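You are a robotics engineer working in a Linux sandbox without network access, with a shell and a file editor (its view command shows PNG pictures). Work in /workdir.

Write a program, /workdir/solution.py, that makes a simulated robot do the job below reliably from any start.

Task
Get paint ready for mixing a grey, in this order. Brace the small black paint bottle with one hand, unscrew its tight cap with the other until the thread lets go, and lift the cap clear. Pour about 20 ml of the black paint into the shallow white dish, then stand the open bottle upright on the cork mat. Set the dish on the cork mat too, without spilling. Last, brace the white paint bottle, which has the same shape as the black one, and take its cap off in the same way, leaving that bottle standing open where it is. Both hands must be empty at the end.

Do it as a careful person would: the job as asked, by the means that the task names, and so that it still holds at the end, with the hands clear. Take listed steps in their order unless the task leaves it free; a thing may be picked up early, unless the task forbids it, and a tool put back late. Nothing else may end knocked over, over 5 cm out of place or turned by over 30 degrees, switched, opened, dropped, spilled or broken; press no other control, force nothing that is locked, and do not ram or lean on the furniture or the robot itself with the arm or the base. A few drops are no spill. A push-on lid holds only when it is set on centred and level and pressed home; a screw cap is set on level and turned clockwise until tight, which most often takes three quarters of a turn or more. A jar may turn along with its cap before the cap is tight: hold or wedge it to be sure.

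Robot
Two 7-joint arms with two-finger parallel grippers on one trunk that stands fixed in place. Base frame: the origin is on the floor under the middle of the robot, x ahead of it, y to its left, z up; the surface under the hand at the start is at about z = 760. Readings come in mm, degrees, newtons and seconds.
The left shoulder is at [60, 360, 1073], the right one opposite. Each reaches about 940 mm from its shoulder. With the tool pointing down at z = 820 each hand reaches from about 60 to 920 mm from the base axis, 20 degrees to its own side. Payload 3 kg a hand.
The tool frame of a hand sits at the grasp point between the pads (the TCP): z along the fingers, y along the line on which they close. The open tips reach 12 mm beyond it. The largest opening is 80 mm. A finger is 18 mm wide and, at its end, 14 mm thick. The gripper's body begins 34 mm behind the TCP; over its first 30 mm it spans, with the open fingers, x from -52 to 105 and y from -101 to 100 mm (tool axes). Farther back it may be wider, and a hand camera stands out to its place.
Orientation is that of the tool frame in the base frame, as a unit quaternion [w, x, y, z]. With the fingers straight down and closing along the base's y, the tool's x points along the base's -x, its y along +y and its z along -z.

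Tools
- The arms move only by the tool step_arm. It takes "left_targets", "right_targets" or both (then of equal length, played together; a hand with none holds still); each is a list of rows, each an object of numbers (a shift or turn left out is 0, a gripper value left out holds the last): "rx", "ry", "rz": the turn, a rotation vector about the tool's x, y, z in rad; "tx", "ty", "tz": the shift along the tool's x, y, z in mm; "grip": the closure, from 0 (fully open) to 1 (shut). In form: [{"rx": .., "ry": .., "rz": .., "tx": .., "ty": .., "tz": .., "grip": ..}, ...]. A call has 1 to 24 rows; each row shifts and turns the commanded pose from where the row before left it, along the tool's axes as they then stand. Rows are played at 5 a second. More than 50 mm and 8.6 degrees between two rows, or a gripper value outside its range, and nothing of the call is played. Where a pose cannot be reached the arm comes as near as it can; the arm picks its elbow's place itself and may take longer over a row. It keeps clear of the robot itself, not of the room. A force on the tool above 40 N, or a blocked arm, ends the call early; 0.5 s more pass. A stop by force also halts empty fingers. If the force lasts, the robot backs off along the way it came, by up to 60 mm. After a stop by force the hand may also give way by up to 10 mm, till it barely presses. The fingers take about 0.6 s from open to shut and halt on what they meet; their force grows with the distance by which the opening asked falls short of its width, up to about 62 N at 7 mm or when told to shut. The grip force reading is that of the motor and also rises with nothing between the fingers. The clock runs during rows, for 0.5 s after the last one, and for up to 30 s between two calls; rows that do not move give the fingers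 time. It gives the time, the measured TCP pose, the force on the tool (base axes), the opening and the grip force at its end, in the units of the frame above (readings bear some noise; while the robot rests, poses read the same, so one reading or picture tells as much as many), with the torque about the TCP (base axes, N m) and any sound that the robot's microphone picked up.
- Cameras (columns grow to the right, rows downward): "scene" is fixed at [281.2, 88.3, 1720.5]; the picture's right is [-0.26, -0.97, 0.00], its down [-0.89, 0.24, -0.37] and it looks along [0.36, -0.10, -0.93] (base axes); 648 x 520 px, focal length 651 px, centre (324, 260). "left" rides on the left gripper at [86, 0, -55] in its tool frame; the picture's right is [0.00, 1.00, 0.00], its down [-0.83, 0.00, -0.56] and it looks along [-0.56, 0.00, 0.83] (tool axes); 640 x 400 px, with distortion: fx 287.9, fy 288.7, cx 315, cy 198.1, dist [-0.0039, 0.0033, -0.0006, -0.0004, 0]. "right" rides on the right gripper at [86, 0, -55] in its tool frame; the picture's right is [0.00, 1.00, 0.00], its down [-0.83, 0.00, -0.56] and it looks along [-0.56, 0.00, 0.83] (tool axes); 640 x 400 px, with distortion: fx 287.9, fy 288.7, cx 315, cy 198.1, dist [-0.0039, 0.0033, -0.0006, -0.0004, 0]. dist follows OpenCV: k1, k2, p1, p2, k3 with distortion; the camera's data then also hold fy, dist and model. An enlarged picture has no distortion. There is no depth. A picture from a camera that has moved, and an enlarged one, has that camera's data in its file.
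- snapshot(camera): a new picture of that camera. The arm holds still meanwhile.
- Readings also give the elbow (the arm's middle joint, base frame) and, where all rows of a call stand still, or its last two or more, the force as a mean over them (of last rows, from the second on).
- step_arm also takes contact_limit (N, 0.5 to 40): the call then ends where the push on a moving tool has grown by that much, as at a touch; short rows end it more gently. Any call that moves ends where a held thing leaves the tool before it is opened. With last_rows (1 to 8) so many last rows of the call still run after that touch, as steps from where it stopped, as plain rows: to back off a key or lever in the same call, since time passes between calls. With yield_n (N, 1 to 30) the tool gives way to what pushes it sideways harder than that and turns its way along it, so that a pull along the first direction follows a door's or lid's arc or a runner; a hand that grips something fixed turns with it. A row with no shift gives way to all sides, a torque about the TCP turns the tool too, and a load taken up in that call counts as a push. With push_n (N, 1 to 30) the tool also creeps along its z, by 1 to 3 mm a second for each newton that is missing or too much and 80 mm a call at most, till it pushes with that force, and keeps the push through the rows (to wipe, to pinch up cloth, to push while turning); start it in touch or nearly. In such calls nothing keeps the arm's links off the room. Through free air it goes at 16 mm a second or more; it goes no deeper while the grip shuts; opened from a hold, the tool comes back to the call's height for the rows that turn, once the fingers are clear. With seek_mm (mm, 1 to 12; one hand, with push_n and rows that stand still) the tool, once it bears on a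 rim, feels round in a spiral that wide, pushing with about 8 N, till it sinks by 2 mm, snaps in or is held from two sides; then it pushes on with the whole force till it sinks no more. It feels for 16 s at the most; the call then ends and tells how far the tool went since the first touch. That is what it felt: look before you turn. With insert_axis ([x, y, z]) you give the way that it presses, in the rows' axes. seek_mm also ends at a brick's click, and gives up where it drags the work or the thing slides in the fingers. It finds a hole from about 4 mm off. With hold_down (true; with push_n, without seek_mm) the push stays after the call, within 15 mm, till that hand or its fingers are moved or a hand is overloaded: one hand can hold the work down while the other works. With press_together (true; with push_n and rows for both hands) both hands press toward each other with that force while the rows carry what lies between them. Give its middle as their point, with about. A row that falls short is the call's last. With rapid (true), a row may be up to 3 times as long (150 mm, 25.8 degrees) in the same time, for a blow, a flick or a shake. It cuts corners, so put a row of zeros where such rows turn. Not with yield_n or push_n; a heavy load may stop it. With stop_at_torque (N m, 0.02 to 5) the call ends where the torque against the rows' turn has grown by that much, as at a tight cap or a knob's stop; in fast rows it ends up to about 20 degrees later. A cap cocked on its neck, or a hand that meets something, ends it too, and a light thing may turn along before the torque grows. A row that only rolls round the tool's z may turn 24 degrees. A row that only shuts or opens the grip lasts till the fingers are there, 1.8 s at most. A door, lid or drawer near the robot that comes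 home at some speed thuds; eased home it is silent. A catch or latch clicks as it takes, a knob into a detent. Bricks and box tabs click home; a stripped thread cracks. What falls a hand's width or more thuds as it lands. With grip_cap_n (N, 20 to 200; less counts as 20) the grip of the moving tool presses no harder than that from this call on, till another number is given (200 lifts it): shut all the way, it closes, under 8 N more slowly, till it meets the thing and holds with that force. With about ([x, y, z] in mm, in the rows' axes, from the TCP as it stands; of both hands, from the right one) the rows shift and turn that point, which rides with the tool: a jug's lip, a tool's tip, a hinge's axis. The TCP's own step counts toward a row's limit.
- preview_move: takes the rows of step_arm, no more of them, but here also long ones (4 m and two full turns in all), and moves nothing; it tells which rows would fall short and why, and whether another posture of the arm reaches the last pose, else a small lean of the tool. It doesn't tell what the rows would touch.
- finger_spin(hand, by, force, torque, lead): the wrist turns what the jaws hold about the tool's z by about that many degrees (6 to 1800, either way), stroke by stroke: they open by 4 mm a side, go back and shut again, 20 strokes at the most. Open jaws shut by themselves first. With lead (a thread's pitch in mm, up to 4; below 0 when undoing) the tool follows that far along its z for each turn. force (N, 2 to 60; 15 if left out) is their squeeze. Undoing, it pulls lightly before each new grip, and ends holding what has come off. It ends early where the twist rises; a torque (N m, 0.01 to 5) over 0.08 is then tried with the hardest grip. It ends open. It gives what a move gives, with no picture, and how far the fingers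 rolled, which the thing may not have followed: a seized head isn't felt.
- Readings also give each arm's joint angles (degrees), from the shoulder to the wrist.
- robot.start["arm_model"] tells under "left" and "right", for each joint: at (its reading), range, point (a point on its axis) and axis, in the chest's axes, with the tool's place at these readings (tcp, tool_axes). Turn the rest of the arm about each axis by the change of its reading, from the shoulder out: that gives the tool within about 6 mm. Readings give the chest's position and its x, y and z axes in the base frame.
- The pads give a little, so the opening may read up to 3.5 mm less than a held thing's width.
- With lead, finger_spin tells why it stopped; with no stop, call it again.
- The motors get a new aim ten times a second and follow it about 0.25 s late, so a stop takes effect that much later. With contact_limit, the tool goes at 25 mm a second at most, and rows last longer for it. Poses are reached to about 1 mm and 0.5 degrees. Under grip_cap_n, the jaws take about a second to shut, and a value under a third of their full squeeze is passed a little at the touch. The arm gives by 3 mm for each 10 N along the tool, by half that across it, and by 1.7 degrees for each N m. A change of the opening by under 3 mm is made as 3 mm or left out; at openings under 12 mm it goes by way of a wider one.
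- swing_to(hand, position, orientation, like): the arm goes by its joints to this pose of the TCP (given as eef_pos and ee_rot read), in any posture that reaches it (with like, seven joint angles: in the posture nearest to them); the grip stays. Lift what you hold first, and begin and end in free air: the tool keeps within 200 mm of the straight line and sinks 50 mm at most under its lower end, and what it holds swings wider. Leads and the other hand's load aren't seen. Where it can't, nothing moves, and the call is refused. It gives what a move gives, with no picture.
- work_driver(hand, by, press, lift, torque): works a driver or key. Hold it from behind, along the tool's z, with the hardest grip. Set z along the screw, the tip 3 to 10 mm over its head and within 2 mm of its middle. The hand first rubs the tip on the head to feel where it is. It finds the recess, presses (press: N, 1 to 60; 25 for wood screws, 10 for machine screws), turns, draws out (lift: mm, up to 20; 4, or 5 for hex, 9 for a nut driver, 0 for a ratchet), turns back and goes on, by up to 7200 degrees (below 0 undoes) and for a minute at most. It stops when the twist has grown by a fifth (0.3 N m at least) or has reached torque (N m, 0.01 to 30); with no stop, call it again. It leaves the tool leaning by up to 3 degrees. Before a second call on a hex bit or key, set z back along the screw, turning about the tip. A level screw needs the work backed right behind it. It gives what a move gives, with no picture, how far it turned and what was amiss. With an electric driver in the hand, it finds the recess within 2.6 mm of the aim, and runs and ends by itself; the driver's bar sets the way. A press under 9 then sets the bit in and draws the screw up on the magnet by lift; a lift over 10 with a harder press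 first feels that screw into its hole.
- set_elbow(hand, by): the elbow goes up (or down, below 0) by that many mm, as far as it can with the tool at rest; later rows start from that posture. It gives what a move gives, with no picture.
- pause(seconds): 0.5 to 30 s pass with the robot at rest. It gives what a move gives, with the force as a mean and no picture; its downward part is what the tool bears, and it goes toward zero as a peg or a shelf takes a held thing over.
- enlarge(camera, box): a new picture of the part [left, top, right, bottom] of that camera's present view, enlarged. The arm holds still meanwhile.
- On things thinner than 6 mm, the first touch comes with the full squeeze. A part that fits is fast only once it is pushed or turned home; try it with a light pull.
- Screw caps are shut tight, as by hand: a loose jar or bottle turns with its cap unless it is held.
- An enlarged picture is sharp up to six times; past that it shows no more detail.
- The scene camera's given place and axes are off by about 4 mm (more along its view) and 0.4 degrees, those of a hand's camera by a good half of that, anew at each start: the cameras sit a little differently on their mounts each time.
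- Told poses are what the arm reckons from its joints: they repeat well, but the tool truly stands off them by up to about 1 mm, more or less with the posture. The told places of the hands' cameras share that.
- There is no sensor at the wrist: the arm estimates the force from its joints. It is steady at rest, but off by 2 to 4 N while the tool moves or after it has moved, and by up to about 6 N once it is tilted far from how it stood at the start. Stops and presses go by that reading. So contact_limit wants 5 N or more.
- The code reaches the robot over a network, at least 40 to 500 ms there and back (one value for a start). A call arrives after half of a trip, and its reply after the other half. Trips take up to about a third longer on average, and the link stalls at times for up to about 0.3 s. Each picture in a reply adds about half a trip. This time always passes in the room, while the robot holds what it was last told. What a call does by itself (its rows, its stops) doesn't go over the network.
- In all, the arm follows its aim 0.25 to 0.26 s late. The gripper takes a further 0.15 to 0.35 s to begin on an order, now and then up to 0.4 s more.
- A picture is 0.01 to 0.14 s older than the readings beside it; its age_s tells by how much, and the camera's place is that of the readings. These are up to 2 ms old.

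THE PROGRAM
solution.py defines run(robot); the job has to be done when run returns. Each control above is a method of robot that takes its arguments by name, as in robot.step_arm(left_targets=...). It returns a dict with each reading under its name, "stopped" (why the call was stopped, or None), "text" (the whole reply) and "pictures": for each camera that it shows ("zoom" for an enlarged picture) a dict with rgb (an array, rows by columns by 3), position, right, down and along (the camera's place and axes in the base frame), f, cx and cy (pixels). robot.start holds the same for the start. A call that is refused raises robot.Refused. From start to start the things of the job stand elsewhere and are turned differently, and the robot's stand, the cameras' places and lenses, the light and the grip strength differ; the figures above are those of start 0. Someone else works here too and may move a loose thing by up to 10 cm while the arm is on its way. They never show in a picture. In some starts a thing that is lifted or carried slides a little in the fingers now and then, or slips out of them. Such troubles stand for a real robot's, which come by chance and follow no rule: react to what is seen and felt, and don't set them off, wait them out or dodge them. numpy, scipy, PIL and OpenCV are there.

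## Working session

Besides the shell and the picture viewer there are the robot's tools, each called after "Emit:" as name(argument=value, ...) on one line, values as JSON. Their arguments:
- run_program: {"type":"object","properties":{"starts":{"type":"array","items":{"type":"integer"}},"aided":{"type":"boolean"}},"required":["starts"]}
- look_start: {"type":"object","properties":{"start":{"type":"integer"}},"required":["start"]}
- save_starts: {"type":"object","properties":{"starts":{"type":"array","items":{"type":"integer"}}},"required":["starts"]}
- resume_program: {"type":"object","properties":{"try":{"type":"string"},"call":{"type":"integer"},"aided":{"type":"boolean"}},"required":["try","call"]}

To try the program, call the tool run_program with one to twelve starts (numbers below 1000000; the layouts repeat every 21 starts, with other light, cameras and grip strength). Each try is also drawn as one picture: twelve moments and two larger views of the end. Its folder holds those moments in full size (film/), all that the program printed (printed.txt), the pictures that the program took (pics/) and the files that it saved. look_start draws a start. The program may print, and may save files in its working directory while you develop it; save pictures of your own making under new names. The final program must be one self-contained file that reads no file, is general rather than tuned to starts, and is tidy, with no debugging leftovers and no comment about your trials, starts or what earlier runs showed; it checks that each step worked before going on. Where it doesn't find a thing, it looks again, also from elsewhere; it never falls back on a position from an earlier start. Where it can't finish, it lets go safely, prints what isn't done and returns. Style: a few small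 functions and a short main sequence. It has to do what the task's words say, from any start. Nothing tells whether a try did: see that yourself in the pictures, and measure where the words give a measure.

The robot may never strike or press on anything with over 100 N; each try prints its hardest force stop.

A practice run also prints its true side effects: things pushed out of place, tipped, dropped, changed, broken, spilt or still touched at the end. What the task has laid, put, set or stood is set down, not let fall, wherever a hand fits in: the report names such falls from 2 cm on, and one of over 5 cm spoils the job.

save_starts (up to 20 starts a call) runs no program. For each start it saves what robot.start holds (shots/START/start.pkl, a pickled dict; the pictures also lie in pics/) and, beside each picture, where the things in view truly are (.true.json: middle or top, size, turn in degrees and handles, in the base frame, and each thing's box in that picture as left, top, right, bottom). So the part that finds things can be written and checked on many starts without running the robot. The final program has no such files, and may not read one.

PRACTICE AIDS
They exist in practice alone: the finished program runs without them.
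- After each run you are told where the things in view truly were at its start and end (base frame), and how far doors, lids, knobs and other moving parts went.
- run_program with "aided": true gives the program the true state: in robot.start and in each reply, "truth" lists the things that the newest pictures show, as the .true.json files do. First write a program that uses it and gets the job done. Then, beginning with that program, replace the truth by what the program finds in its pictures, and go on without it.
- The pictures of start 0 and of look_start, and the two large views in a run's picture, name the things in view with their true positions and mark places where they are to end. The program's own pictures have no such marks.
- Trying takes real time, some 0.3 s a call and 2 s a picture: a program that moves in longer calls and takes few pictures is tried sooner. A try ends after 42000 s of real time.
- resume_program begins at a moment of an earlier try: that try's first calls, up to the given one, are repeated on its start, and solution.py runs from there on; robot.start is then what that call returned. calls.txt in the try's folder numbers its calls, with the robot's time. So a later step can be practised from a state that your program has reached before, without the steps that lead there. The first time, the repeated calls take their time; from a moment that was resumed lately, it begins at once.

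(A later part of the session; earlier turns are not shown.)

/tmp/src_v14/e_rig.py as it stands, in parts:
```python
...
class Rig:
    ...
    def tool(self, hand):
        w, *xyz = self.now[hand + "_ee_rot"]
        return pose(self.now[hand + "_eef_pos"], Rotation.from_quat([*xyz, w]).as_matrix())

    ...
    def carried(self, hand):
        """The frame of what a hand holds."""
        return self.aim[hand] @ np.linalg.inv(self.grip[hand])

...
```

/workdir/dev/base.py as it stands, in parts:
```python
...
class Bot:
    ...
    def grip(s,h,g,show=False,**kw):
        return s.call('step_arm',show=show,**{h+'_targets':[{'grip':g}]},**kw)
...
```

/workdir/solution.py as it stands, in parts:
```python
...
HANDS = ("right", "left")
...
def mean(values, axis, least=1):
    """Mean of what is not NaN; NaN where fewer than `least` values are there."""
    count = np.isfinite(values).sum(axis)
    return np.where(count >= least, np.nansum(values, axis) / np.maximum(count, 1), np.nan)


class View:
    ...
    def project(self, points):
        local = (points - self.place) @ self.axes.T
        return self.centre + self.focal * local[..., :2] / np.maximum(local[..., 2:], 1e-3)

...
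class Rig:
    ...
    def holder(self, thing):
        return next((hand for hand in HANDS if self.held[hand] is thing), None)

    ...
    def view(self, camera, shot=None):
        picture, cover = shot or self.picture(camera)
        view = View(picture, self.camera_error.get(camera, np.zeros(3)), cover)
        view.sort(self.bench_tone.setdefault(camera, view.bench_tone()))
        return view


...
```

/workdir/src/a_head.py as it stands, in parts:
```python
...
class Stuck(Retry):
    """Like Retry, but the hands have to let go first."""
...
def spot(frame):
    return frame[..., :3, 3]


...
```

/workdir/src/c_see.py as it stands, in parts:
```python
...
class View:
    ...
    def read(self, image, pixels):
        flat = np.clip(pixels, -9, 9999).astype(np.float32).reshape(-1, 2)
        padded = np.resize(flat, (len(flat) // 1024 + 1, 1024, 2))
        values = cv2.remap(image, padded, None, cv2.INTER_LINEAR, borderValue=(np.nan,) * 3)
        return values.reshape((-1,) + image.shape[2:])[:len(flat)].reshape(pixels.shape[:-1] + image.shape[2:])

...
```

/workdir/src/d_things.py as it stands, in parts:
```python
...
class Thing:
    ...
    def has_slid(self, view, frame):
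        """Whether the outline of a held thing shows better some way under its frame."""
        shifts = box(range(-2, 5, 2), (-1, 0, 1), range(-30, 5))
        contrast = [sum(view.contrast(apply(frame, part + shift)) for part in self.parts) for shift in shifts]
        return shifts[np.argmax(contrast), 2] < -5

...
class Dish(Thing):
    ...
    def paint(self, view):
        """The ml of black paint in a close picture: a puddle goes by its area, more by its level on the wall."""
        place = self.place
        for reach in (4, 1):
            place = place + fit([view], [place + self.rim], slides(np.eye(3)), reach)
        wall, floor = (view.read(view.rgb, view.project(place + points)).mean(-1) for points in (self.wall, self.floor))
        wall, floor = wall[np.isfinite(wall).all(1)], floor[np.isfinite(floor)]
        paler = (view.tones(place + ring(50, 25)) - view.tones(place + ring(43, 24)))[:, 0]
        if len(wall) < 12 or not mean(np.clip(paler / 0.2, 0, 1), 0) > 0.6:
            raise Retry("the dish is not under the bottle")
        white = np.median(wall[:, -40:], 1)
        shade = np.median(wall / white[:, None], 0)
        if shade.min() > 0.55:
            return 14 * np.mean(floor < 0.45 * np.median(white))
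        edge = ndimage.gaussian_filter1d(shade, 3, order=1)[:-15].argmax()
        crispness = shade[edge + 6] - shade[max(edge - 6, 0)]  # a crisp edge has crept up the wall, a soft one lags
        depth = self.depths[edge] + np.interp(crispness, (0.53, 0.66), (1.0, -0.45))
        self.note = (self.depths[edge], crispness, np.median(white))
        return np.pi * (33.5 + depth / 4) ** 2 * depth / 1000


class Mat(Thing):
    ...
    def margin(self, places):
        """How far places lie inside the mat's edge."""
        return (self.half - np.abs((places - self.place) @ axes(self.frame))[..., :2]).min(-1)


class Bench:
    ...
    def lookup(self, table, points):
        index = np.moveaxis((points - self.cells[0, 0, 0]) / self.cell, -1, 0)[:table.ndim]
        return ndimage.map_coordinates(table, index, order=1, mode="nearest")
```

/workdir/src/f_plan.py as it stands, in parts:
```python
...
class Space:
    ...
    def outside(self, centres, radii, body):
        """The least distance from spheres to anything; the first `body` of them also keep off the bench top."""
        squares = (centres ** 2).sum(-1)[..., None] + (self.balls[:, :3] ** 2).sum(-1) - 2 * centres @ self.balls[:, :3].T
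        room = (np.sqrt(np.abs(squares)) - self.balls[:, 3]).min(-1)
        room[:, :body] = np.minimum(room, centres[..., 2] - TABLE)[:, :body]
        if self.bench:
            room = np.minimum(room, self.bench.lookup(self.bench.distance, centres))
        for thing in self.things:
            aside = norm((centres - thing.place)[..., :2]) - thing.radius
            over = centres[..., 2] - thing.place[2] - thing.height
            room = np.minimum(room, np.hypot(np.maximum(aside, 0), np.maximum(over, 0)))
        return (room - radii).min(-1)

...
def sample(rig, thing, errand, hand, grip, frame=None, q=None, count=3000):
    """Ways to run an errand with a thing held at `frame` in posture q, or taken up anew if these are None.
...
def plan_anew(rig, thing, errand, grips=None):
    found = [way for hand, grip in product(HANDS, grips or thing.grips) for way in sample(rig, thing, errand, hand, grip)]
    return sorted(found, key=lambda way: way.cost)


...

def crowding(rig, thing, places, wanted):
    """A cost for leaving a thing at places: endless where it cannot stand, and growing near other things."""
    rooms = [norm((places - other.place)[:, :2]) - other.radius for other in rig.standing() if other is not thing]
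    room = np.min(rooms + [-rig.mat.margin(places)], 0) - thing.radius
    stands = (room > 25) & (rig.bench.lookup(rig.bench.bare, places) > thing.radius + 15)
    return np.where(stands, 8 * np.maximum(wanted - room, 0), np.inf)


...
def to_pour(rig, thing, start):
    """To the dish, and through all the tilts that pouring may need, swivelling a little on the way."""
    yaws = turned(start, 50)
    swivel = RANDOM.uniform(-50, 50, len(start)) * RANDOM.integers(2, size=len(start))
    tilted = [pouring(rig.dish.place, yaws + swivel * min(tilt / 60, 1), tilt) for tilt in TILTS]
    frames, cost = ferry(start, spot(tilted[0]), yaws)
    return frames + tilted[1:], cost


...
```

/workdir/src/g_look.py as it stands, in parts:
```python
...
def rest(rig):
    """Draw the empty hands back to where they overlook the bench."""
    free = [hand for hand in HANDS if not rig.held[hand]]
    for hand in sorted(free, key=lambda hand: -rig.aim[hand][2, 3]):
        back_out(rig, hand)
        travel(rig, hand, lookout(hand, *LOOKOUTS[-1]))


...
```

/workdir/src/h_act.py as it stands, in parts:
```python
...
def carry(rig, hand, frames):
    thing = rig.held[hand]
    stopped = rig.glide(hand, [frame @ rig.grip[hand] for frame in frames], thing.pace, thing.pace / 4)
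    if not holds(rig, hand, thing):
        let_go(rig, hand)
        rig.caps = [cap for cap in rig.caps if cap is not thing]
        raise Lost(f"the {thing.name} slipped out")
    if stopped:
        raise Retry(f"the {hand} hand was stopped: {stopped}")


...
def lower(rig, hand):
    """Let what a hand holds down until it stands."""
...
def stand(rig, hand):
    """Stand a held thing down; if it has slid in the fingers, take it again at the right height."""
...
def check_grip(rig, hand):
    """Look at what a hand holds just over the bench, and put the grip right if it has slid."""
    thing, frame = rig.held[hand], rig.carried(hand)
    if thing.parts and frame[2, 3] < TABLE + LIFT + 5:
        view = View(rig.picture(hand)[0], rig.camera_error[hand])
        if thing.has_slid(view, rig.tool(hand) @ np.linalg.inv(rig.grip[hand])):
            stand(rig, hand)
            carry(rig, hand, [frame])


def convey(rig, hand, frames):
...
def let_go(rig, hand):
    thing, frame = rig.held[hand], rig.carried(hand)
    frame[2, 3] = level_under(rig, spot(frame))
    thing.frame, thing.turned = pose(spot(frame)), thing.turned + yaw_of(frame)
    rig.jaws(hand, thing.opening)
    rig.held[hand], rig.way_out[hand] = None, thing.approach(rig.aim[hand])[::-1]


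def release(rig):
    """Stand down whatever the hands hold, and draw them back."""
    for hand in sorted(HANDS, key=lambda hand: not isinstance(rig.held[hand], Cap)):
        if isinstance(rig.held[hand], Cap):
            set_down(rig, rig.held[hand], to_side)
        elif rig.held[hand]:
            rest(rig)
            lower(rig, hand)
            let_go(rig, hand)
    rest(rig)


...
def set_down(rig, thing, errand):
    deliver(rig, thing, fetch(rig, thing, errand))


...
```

```bash
cd /workdir; grep -n "look\|survey" runs/016_start14/log.txt | cut -c1-200 | head -30; ls runs/016_start14; sed -n 112,126p runs/016_start14/log.txt | cut -c1-200
```

```text
12:[17 23s] survey {'bl': [545.0, 345.0, 760.0], 'wh': [558.5, -221.0, 760.0], 'di': [633.8, 85.8, 760.0], 'co': [792.6, -36.1, 760.0]} cpu 3.8
18:[24 38s] look  black bottle {'bl': [548.6, 343.5, 760.0], 'wh': [558.5, -221.0, 760.0], 'di': [633.8, 85.8, 760.0], 'co': [792.6, -36.1, 760.0]} cpu 0.1
20:[28 41s] look  black bottle {'bl': [547.2, 342.8, 760.0], 'wh': [558.5, -221.0, 760.0], 'di': [633.8, 85.8, 760.0], 'co': [792.6, -36.1, 760.0]} cpu 0.1
22:[32 44s] look {'bl': [547.2, 342.8, 760.0], 'wh': [558.5, -221.0, 760.0], 'di': [633.8, 85.8, 760.0], 'co': [792.6, -36.1, 760.0]} cpu 0.1
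70:[80 136s] survey {'bl': [545.4, 343.9, 760.0], 'wh': [558.6, -221.2, 760.0], 'di': [633.8, 85.8, 760.0], 'co': [792.8, -36.1, 760.0]} cpu 3.7
78:[89 152s] look  black bottle {'bl': [550.5, 342.6, 760.0], 'wh': [558.6, -221.2, 760.0], 'di': [633.8, 85.8, 760.0], 'co': [792.8, -36.1, 760.0]} cpu 0.1
80:[93 156s] look  black bottle {'bl': [548.0, 342.4, 760.0], 'wh': [558.6, -221.2, 760.0], 'di': [633.8, 85.8, 760.0], 'co': [792.8, -36.1, 760.0]} cpu 0.1
82:[97 158s] look {'bl': [548.0, 342.4, 760.0], 'wh': [558.6, -221.2, 760.0], 'di': [633.8, 85.8, 760.0], 'co': [792.8, -36.1, 760.0]} cpu 0.1
115:[126 220s] look {'bl': [548.0, 342.4, 760.0], 'wh': [558.6, -221.2, 760.0], 'di': [633.8, 85.8, 760.0], 'co': [792.8, -36.1, 760.0]} cpu 0.1
136:[144 240s] look {'bl': [548.0, 342.4, 760.0], 'wh': [558.6, -221.2, 760.0], 'di': [612.5, 144.8, 760.0], 'co': [792.8, -36.1, 760.0]} cpu 0.1
138:[148 244s] look  dish {'bl': [548.0, 342.4, 760.0], 'wh': [558.6, -221.2, 760.0], 'di': [616.4, 142.2, 760.0], 'co': [792.8, -36.1, 760.0]} cpu 0.1
174:[203 326s] look {'bl': [548.0, 342.4, 760.0], 'wh': [558.6, -221.2, 760.0], 'di': [616.4, 142.2, 760.0], 'co': [792.8, -36.1, 760.0]} cpu 0.1
191:[217 345s] look {'bl': [548.0, 342.4, 760.0], 'wh': [558.6, -221.2, 760.0], 'di': [616.4, 142.2, 760.0], 'co': [792.8, -36.1, 760.0]} cpu 0.1
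199:[225 358s] look {'bl': [773.5, -100.6, 768.0], 'wh': [558.6, -221.2, 760.0], 'di': [616.4, 142.2, 760.0], 'co': [792.8, -36.1, 760.0]} cpu 0.1
203:[230 364s] look  dish {'bl': [773.5, -100.6, 768.0], 'wh': [558.6, -221.2, 760.0], 'di': [614.7, 141.8, 760.0], 'co': [792.8, -36.1, 760.0]} cpu 0.1
205:[234 367s] look  dish {'bl': [773.5, -100.6, 768.0], 'wh': [558.6, -221.2, 760.0], 'di': [614.7, 141.8, 760.0], 'co': [792.8, -36.1, 760.0]} cpu 0.1
207:[238 369s] look {'bl': [773.5, -100.6, 768.0], 'wh': [558.6, -221.2, 760.0], 'di': [614.7, 141.8, 760.0], 'co': [792.8, -36.1, 760.0]} cpu 0.1
229:[262 408s] survey {'bl': [769.4, -98.4, 768.0], 'wh': [558.8, -221.2, 760.0], 'di': [620.1, 135.9, 760.0], 'co': [793.4, -35.0, 760.0]} cpu 4.0
233:[267 418s] look  dish {'bl': [769.4, -98.4, 768.0], 'wh': [558.8, -221.2, 760.0], 'di': [621.9, 133.5, 760.0], 'co': [793.4, -35.0, 760.0]} cpu 0.1
235:[271 421s] look  dish {'bl': [769.4, -98.4, 768.0], 'wh': [558.8, -221.2, 760.0], 'di': [621.4, 133.6, 760.0], 'co': [793.4, -35.0, 760.0]} cpu 0.1
237:[275 424s] look {'bl': [769.4, -98.4, 768.0], 'wh': [558.8, -221.2, 760.0], 'di': [621.4, 133.6, 760.0], 'co': [793.4, -35.0, 760.0]} cpu 0.1
243:[282 433s] look {'bl': [769.4, -98.4, 768.0], 'wh': [558.8, -221.2, 760.0], 'di': [621.4, 133.6, 760.0], 'co': [793.4, -35.0, 760.0]} cpu 0.1
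251:[290 444s] look {'bl': [769.4, -98.4, 768.0], 'wh': [558.8, -221.2, 760.0], 'di': [790.8, -20.8, 768.0], 'co': [793.4, -35.0, 760.0]} cpu 0.1
256:[296 454s] look  white bottle {'bl': [769.4, -98.4, 768.0], 'wh': [560.2, -220.7, 760.0], 'di': [790.8, -20.8, 768.0], 'co': [793.4, -35.0, 760.0]} cpu 0.1
258:[300 457s] look  white bottle {'bl': [769.4, -98.4, 768.0], 'wh': [559.9, -220.3, 760.0], 'di': [790.8, -20.8, 768.0], 'co': [793.4, -35.0, 760.0]} cpu 0.1
260:[304 459s] look {'bl': [769.4, -98.4, 768.0], 'wh': [559.9, -220.3, 760.0], 'di': [790.8, -20.8, 768.0], 'co': [793.4, -35.0, 760.0]} cpu 0.1
293:[333 522s] look {'bl': [769.4, -98.4, 768.0], 'wh': [559.9, -220.3, 760.0], 'di': [790.8, -20.8, 768.0], 'co': [793.4, -35.0, 760.0]} cpu 0.1
299:[340 533s] look {'bl': [769.4, -98.4, 768.0], 'wh': [559.9, -220.3, 760.0], 'di': [790.8, -20.8, 768.0], 'co': [793.4, -35.0, 760.0]} cpu 0.1
calls.txt
film
film.png
log.txt
pics
printed.txt
shots.pkl
solution.py
tops.pkl
[121 215s] let_go   cpu 0.0
[122 217s]    step_arm l 8   [658.8, 429.1, 903.9] F [-0.5, 1.2, -1.7] gap 38.4 q [1.0, 39.0, -12.0, 84.0, 11.0, 87.0, 4.0]  
[123 220s]    swing_to l 0   [470.3, 433.6, 1115.8] F [2.3, 1.6, 0.4] gap 38.4 q [-6.0, -11.0, -14.0, 123.0, 20.0, 91.0, -26.0]  
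[126 220s] look {'bl': [548.0, 342.4, 760.0], 'wh': [558.6, -221.2, 760.0], 'di': [633.8, 85.8, 760.0], 'co': [792.8, -36.1, 760.0]} cpu 0.1
[126 220s] plan black bottle to_pour (204, 'right pitch 8 cost 1351 [[548.0, 342.0, 760.0, 20.0], [548.0, 342.0, 778.0, 20.0], [549.0, 227.0, 778.0, 8.0], [550.0, 111.0, 778.0, -17.0], [550.0, 111.0, 
[126 220s] take black bottle   cpu 0.0
[127 223s]    step_arm r 3   [549.9, 303.7, 831.3] F [-0.8, -0.6, 0.6] gap 33.1 q [48.0, 63.0, 18.0, 76.0, -132.0, 62.0, -42.0]  
[127 223s] FAULT ('black bottle', False, 0)
[128 224s]    step_arm r 3  0.48624999999999996 [549.0, 303.5, 830.9] F [-1.4, -1.2, 2.2] gap 41.0 q [48.0, 63.0, 18.0, 76.0, -132.0, 62.0, -42.0]  
[129 226s]    step_arm r 3  1.0 [549.0, 303.5, 830.9] F [-0.9, -1.1, 2.3] gap 33.8 q [48.0, 63.0, 18.0, 76.0, -132.0, 62.0, -42.0]  
[130 229s]    step_arm r 11   [550.1, 111.3, 830.9] F [-2.3, -1.6, 1.5] gap 33.8 q [42.0, 51.0, 20.0, 100.0, -108.0, 87.0, -34.0]  
[132 230s]    step_arm r 13 {'contact_limit': 6}  [550.4, 111.7, 830.9] F [-2.3, -1.7, 1.5] gap 33.8 q [42.0, 51.0, 20.0, 100.0, -108.0, 87.0, -34.0] stopped in row 3 (right hand): the force on the to
[132 230s] lower   cpu 0.0
[133 232s]    step_arm r 3  0.0 [550.4, 111.7, 830.9] F [-2.2, -1.7, 1.4] gap 79.9 q [42.0, 51.0, 20.0, 100.0, -108.0, 87.0, -34.0]  
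[134 234s]    step_arm r 4   [550.3, 111.5, 812.8] F [-2.4, -1.1, 1.5] gap 79.9 q [43.0, 54.0, 19.0, 98.0, -109.0, 87.0, -33.0]  
```

```bash
cd /workdir; cp -r src /tmp/src_015; python - <<'E'
import re
def sub(path, old, new):
    s=open(path).read(); assert s.count(old)==1,(path,old,s.count(old)); open(path,'w').write(s.replace(old,new))
sub('src/f_plan.py','''def crowding(rig, thing, places, wanted):''','''def is_firm(rig, thing, places):
    """Whether a thing would have its whole foot on the bare bench or on the mat."""
    return np.minimum(rig.bench.lookup(rig.bench.bare, places), np.abs(rig.mat.margin(places))) > thing.foot


def crowding(rig, thing, places, wanted):''')
sub('src/f_plan.py','''    return frames + tilted[1:], cost
''','''    return frames + tilted[1:], cost + 600 * ~is_firm(rig, thing, spot(tilted[0]))
''')
sub('src/h_act.py','''        if thing.has_slid(view, rig.tool(hand) @ np.linalg.inv(rig.grip[hand])):
            stand(rig, hand)
''','''        if thing.has_slid(view, rig.tool(hand) @ np.linalg.inv(rig.grip[hand])):
            if not is_firm(rig, thing, spot(frame)[None])[0]:
                raise Stuck(f"the {thing.name} has slid in the fingers")
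            stand(rig, hand)
''')
sub('src/h_act.py','''        if isinstance(rig.held[hand], Cap):
            set_down(rig, rig.held[hand], to_side)
        elif rig.held[hand]:
            rest(rig)
            lower(rig, hand)
            let_go(rig, hand)
''','''        thing = rig.held[hand]
        if isinstance(thing, Cap) or thing and not is_firm(rig, thing, spot(rig.carried(hand))[None])[0]:
            set_down(rig, thing, to_side)
        elif thing:
            rest(rig)
            lower(rig, hand)
            let_go(rig, hand)
''')
E
cat dev/fake.py | head -120; cat dev/all.sh
```

```text
"""Offline logic test: ideal robot, true places, real clutter maps."""
import lib
from lib import *
import time,warnings,pickle,os,sys
warnings.simplefilter('ignore')
class Fake:
    class Refused(Exception): pass
    def __init__(s,start):
        s.q={h:lookout(h,*LOOKOUTS[-1]) for h in HANDS}; s.g={h:80. for h in HANDS}; s.cmd={h:chain(h,s.q[h])[-1] for h in HANDS}
        s.start=s.reply(); s.calls=0; s.rows=0; s.log=[]; s.minroom=99
    def reply(s,stopped=None):
        r={'stopped':stopped}
        for h in HANDS:
            T=chain(h,s.q[h])[-1]; x,y,z,w=Rotation.from_matrix(axes(T)).as_quat()
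            r.update({h+'_eef_pos':spot(T),h+'_ee_rot':[w,x,y,z],h+'_joint angles':s.q[h],h+'_finger_gap':s.g[h]})
        return r
    def swing_to(s,hand,position,orientation,like):
        s.calls+=1; s.q[hand]=np.array(like); s.cmd[hand]=chain(hand,like)[-1]; return s.reply()
    def step_arm(s,contact_limit=None,**k):
        s.calls+=1; (n,rows),=k.items(); h=n.split('_')[0]
        for r in rows:
            s.rows+=1
            if 'grip' in r:
                s.g[h]=80*(1-r['grip'])
                if r['grip']==1:
                    z=s.cmd[h][2,3]-TABLE; s.g[h]=3 if z<40 else 33 if z<80 else 23
            T=s.cmd[h]@pose([r.get(a,0) for a in('tx','ty','tz')],Rotation.from_rotvec([r.get(a,0) for a in('rx','ry','rz')]).as_matrix())
            if contact_limit==6:
                f=spot(T@np.linalg.inv(s.rig.grip[h]))
                if f[2]<level_under(s.rig,f)-1: return s.reply('contact')
            q=s.q[h]
            for P in line(s.cmd[h],T,10,2.5): q=follow(h,q[None],P[None])[0] if np.isfinite(q).all() else q
            if not slack(q)>2: s.log.append('SHORT%s'%s.q[h].round()); return s.reply('short')
            s.q[h]=q; s.cmd[h]=T
        return s.reply()
def bench_of(s):
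    fn=f'/tmp/bench{s}.pkl'
    if not os.path.exists(fn):
        vs=[v for v in views_of(s)[3:] if v.cam!='scene']; tr=truth(s)
        ths=[Bottle('black',-1),Bottle('white'),Dish('dish')]
        for th in ths: th.frame=pose([*tr[th.name],TABLE])
        pickle.dump(Bench(vs,ths).__dict__,open(fn,'wb'))
    b=Bench.__new__(Bench); b.__dict__=pickle.load(open(fn,'rb')); return b
lib.look=lambda *a,**k:None
lib.survey=lambda *a,**k:None
lib.check_grip=lambda *a,**k:None
def gauge(rig,way,tilt,wait=0):
    lean(rig,way,[tilt]); rig.top=max(getattr(rig,'top',0),tilt); return max(0,2.2*(rig.top-88))
lib.gauge=gauge
_take=lib.take; _plan=lib.plan; _pu=lib.plan_uncapping; _rec=lib.recover; _route=Space.route
def take(rig,thing,way):
    if not rig.holder(thing): rig.robot.log.append('%s:%s%d/%d'%(thing.name[:2].upper(),way.hand[0],yaw_of(way.frames[0]),np.degrees(np.arcsin(-way.grip[2,2]))))
    _take(rig,thing,way)
def plan(rig,thing,errand,**k):
    w=_plan(rig,thing,errand,**k); hi='^' if w and w[0].frames[1][2,3]>TABLE+124.5 else ''
    rig.robot.log.append('%s%s(%d%s)'%('' if rig is rig.robot.rig else '?',errand.__name__.replace('to_','')[:3],len(w),hi)); return w
def plan_uncapping(rig,b):
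    o=_pu(rig,b); d=norm(spot(o[0].frames[-1])-b.place) if o else -1; rig.robot.log.append('U%s'%('' if 0<=d<1 else '%d'%d)); return o
ROOM=[];LOG=[0]
def route(self,a,b):
    p=_route(self,a,b); ROOM.append(min(self.round_arm(np.linspace(x,y,200))[0].min() for x,y in zip(p,p[1:])))
    if ROOM[-1]<12: LOG[0].append('[%s %s]'%(self.hand[0],self.round_arm(np.array([a,b]))[0].round()))
    return p
Space.route=route
lib.take=take; lib.plan=plan; lib.plan_uncapping=plan_uncapping
def trial(s,shake=0):
    f=Fake(s); rig=f.rig=Rig(f); tr=truth(s); rig.bench=bench_of(s%21)
    for th,n in((rig.black,'black'),(rig.white,'white'),(rig.dish,'dish'),(rig.mat,'mat')): th.frame=pose([*tr[n],TABLE])
    if shake:
        rng=np.random.default_rng(shake*100+s); th=[rig.black,rig.white,rig.dish][rng.integers(3)]
        for _ in range(99):
            p=th.place+rng.uniform(60,100)*heading(rng.uniform(0,360))
            if np.isfinite(crowding(rig,th,p[None],0))[0]: th.frame=pose(p); f.log.append('moved %s %s'%(th.name[:2],p[:2].round())); break
    t=time.time()
    ROOM.clear(); LOG[0]=f.log; lib.Rig=lambda robot:rig; lib.print=lambda *a:f.log.append('<'+' '.join(a)+'>'); lib.run(f); f.log.append('room %.0f'%min(ROOM))
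    import re
    print(s,re.sub(r' (\??\w+)\(([^ ]*)\)((?: \1\([^ ]*\))+)',lambda m:' '+m[1]+'('+m[2]+m[3].replace(' '+m[1]+'(',',').replace(')','')+')',' '.join(f.log).replace('?','_')),'%d calls %.0fs'%(f.calls,time.time()-t),flush=True)
if __name__=='__main__':
    for s in eval(sys.argv[1]): trial(s,int(sys.argv[2]) if len(sys.argv)>2 else 0)
export OMP_NUM_THREADS=1 OPENBLAS_NUM_THREADS=1; cd /workdir/dev
(python fake.py "range(0,11)" $1 > /tmp/a.txt 2>&1 &  python fake.py "range(11,21)" $1 > /tmp/b.txt 2>&1; wait); cat /tmp/a.txt /tmp/b.txt
```

```bash
cd /workdir; python - <<'E'
def sub(path, old, new):
    s=open(path).read(); assert s.count(old)==1,(path,old,s.count(old)); open(path,'w').write(s.replace(old,new))
sub('src/d_things.py','''        return ndimage.map_coordinates(table, index, order=1, mode="nearest")''','''        return ndimage.map_coordinates(table, index[..., None], order=1, mode="nearest")[..., 0]''')
sub('src/h_act.py','spot(frame)[None])[0]:','spot(frame)):')
sub('src/h_act.py','''    for hand in sorted(HANDS, key=lambda hand: not isinstance(rig.held[hand], Cap)):
        thing = rig.held[hand]
        if isinstance(thing, Cap) or thing and not is_firm(rig, thing, spot(rig.carried(hand))[None])[0]:
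            set_down(rig, thing, to_side)
        elif thing:
            rest(rig)
            lower(rig, hand)
            let_go(rig, hand)
''','''    for thing in sorted(filter(None, rig.held.values()), key=lambda thing: not isinstance(thing, Cap)):
        hand = rig.holder(thing)
        rest(rig)
        if isinstance(thing, Cap) or not is_firm(rig, thing, spot(rig.carried(hand))):
            set_down(rig, thing, to_side)
        else:
            lower(rig, hand)
            let_go(rig, hand)
''')
# tidy
sub('src/d_things.py','''        self.note = (self.depths[edge], crispness, np.median(white))
''','')
sub('src/d_things.py','''        wall, floor = (view.read(view.rgb, view.project(place + points)).mean(-1) for points in (self.wall, self.floor))
''','''        wall, floor = (view.read(view.rgb, view.project(place + part)).mean(-1) for part in (self.wall, self.floor))
''')
sub('src/f_plan.py','''        squares = (centres ** 2).sum(-1)[..., None] + (self.balls[:, :3] ** 2).sum(-1) - 2 * centres @ self.balls[:, :3].T
''','''        others = self.balls[:, :3]
        squares = (centres ** 2).sum(-1)[..., None] + (others ** 2).sum(-1) - 2 * centres @ others.T
''')
sub('src/f_plan.py','''    found = [way for hand, grip in product(HANDS, grips or thing.grips) for way in sample(rig, thing, errand, hand, grip)]
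''','''    found = [way for hand, grip in product(HANDS, grips or thing.grips)
             for way in sample(rig, thing, errand, hand, grip)]
''')
E
bash mk.sh final; awk 'length>120 {print FILENAME": "FNR": "length}' src/*.py; python -m pyflakes solution.py 2>&1 | head; bash mk.sh; (bash dev/all.sh > /tmp/all.txt 2>&1; cut -c1-260 /tmp/all.txt)
```

```text
1301 solution.py
python3.13: No module named pyflakes
1352 solution.py
0 U181 BL:r20/7 sid(354) pou(81) mat(68,50) DI:l40/62 U WH:l0/7 sid(126) room 52 112 calls 12s
1 U BL:r70/7 sid(301) pou(31) mat(189,19,24) DI:l20/62 U WH:r100/7 sid(380) room 45 118 calls 15s
2 U45 BL:l-69/7 sid(302) pou(1,1,3,2,0,0) mat(0,0,0,0,0,0) mid(61) _mat(82) mat(85) BL:l59/40 mat(109) DI:l-10/62 U WH:l0/7 sid(25,22) room 26 139 calls 29s
3 U BL:l-130/7 sid(159) pou(0,0,0,0,0,0) mid(15) _pou(1,0,6) pou(3,2,2,2,5,7) BL:l20/17 mat(36,37^) DI:r90/62 U WH:l-10/7 sid(180) room 23 135 calls 46s
4 U BL:l-120/7 sid(30) pou(13,12,18) mat(2^,2^,2^,0,0,5^,78) DI:r-30/62 U67 WH:r130/7 sid(342) hom(473) room 36 125 calls 18s
5 U BL:l-10/7 sid(103) pou(43) mat(73,57) DI:r20/62 U WH:l0/7 sid(241) room 50 111 calls 14s
6 U313 BL:l-50/7 sid(384) pou(0,0,0,0,0,0) mid(141) _pou(170) pou(198) BL:r-69/17 mat(80,160) DI:l20/62 U WH:l0/7 sid(164) room 33 130 calls 32s
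7 U BL:r20/7 sid(439) pou(26,24) mat(35,172) DI:l10/62 U WH:l-10/7 sid(543) room 32 124 calls 14s
8 U BL:l-90/7 sid(347) pou(75) mat(5^,3^,2^,4^,3^,4^,197) DI:r-19/62 U260 WH:r29/7 sid(409) hom(295) room 34 117 calls 18s
9 U BL:r0/7 sid(406) pou(125) mat(25,26,103) DI:l20/62 U136 WH:r59/7 sid(502) hom(451) room 41 121 calls 17s
10 U70 BL:r59/7 sid(221) pou(2^,10,7,9,4^) mat(13,16,11,311) DI:l40/62 U WH:l0/7 sid(23,24) room 47 110 calls 19s
11 U BL:r80/7 sid(366) pou(34) mat(141,150) DI:r-19/62 U WH:r140/7 sid(96) room 20 124 calls 13s
12 U BL:r70/7 sid(509) pou(28^,33^) mat(236,143) DI:r-10/62 U WH:l0/7 sid(504) room 29 106 calls 12s
13 U69 BL:l-40/7 sid(156) pou(0,0,0,0,0,0) mid(104) _pou(0,1^,0,0,1^,1^,0,0) <Planning anew: there is no way to carry the black bottle> pou(0,0,2^,1^,0,0) BL:r0/17 mat(2^,1^,6,6,3^,3^,111) DI:l10/62 U WH:l0/7 sid(454) room 28 133 calls 57s
14 U BL:r20/7 sid(435) pou(195) mat(48,143) DI:r0/62 U WH:l0/7 sid(454) room 48 105 calls 14s
15 U BL:r70/7 sid(387) pou(0,0,0,0,0,0) mid(210) _pou(129) pou(118) BL:l50/17 mat(31,78) DI:r29/62 U WH:l-19/7 sid(459) room 44 120 calls 39s
16 U BL:l-120/7 sid(271) pou(0,0,0,0,0,0) mid(144) _pou(130) pou(125) BL:r-59/17 mat(67,54) DI:r-19/62 U WH:l-19/7 sid(14,17) room 22 130 calls 30s
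17 U84 BL:l-100/7 sid(540) pou(3,8,4,6,5,7) mat(1^,2^,0,1^,0,0,156) DI:l20/62 U WH:l-19/7 sid(257) room 23 122 calls 21s
18 U84 BL:l-50/7 sid(98) pou(0,0,0,0,0,0) mid(84) _pou(0,0,0,1^,0,0,0,0) <Planning anew: there is no way to carry the black bottle> pou(0,0,0,0,0,0) mid(229) _pou(3^,0,0,0,0,0,0,0) mid(34) _pou(1^,0,7) DI:r130/62 pou(8,14,10) BL:r-40/17 mat(0,0,0,0,0,0) mid(91
19 U BL:r10/7 sid(292) pou(23,35) mat(0,0,0,0,0,0) mid(36) _mat(65) mat(71) BL:l70/40 mat(23^,31^) DI:l50/62 U WH:l-10/7 sid(380) room 27 122 calls 19s
20 U BL:r20/7 sid(404) pou(360) mat(0,0,0,0,0,0) mid(307) _mat(19) mat(10,15,16) BL:l70/40 mat(85) DI:l0/62 U WH:l-69/7 sid(517) room 38 120 calls 23s
```

```bash
cd /workdir; grep "^18 " /tmp/all.txt | cut -c250-; grep -c "fault injection" solution.py
```

```text
0,0) mid(91) _mat(24) mat(21,22^) BL:r-100/40 mat(20,16) DI:l0/62 U WH:l0/7 sid(400) room 47 147 calls 96s
0
```

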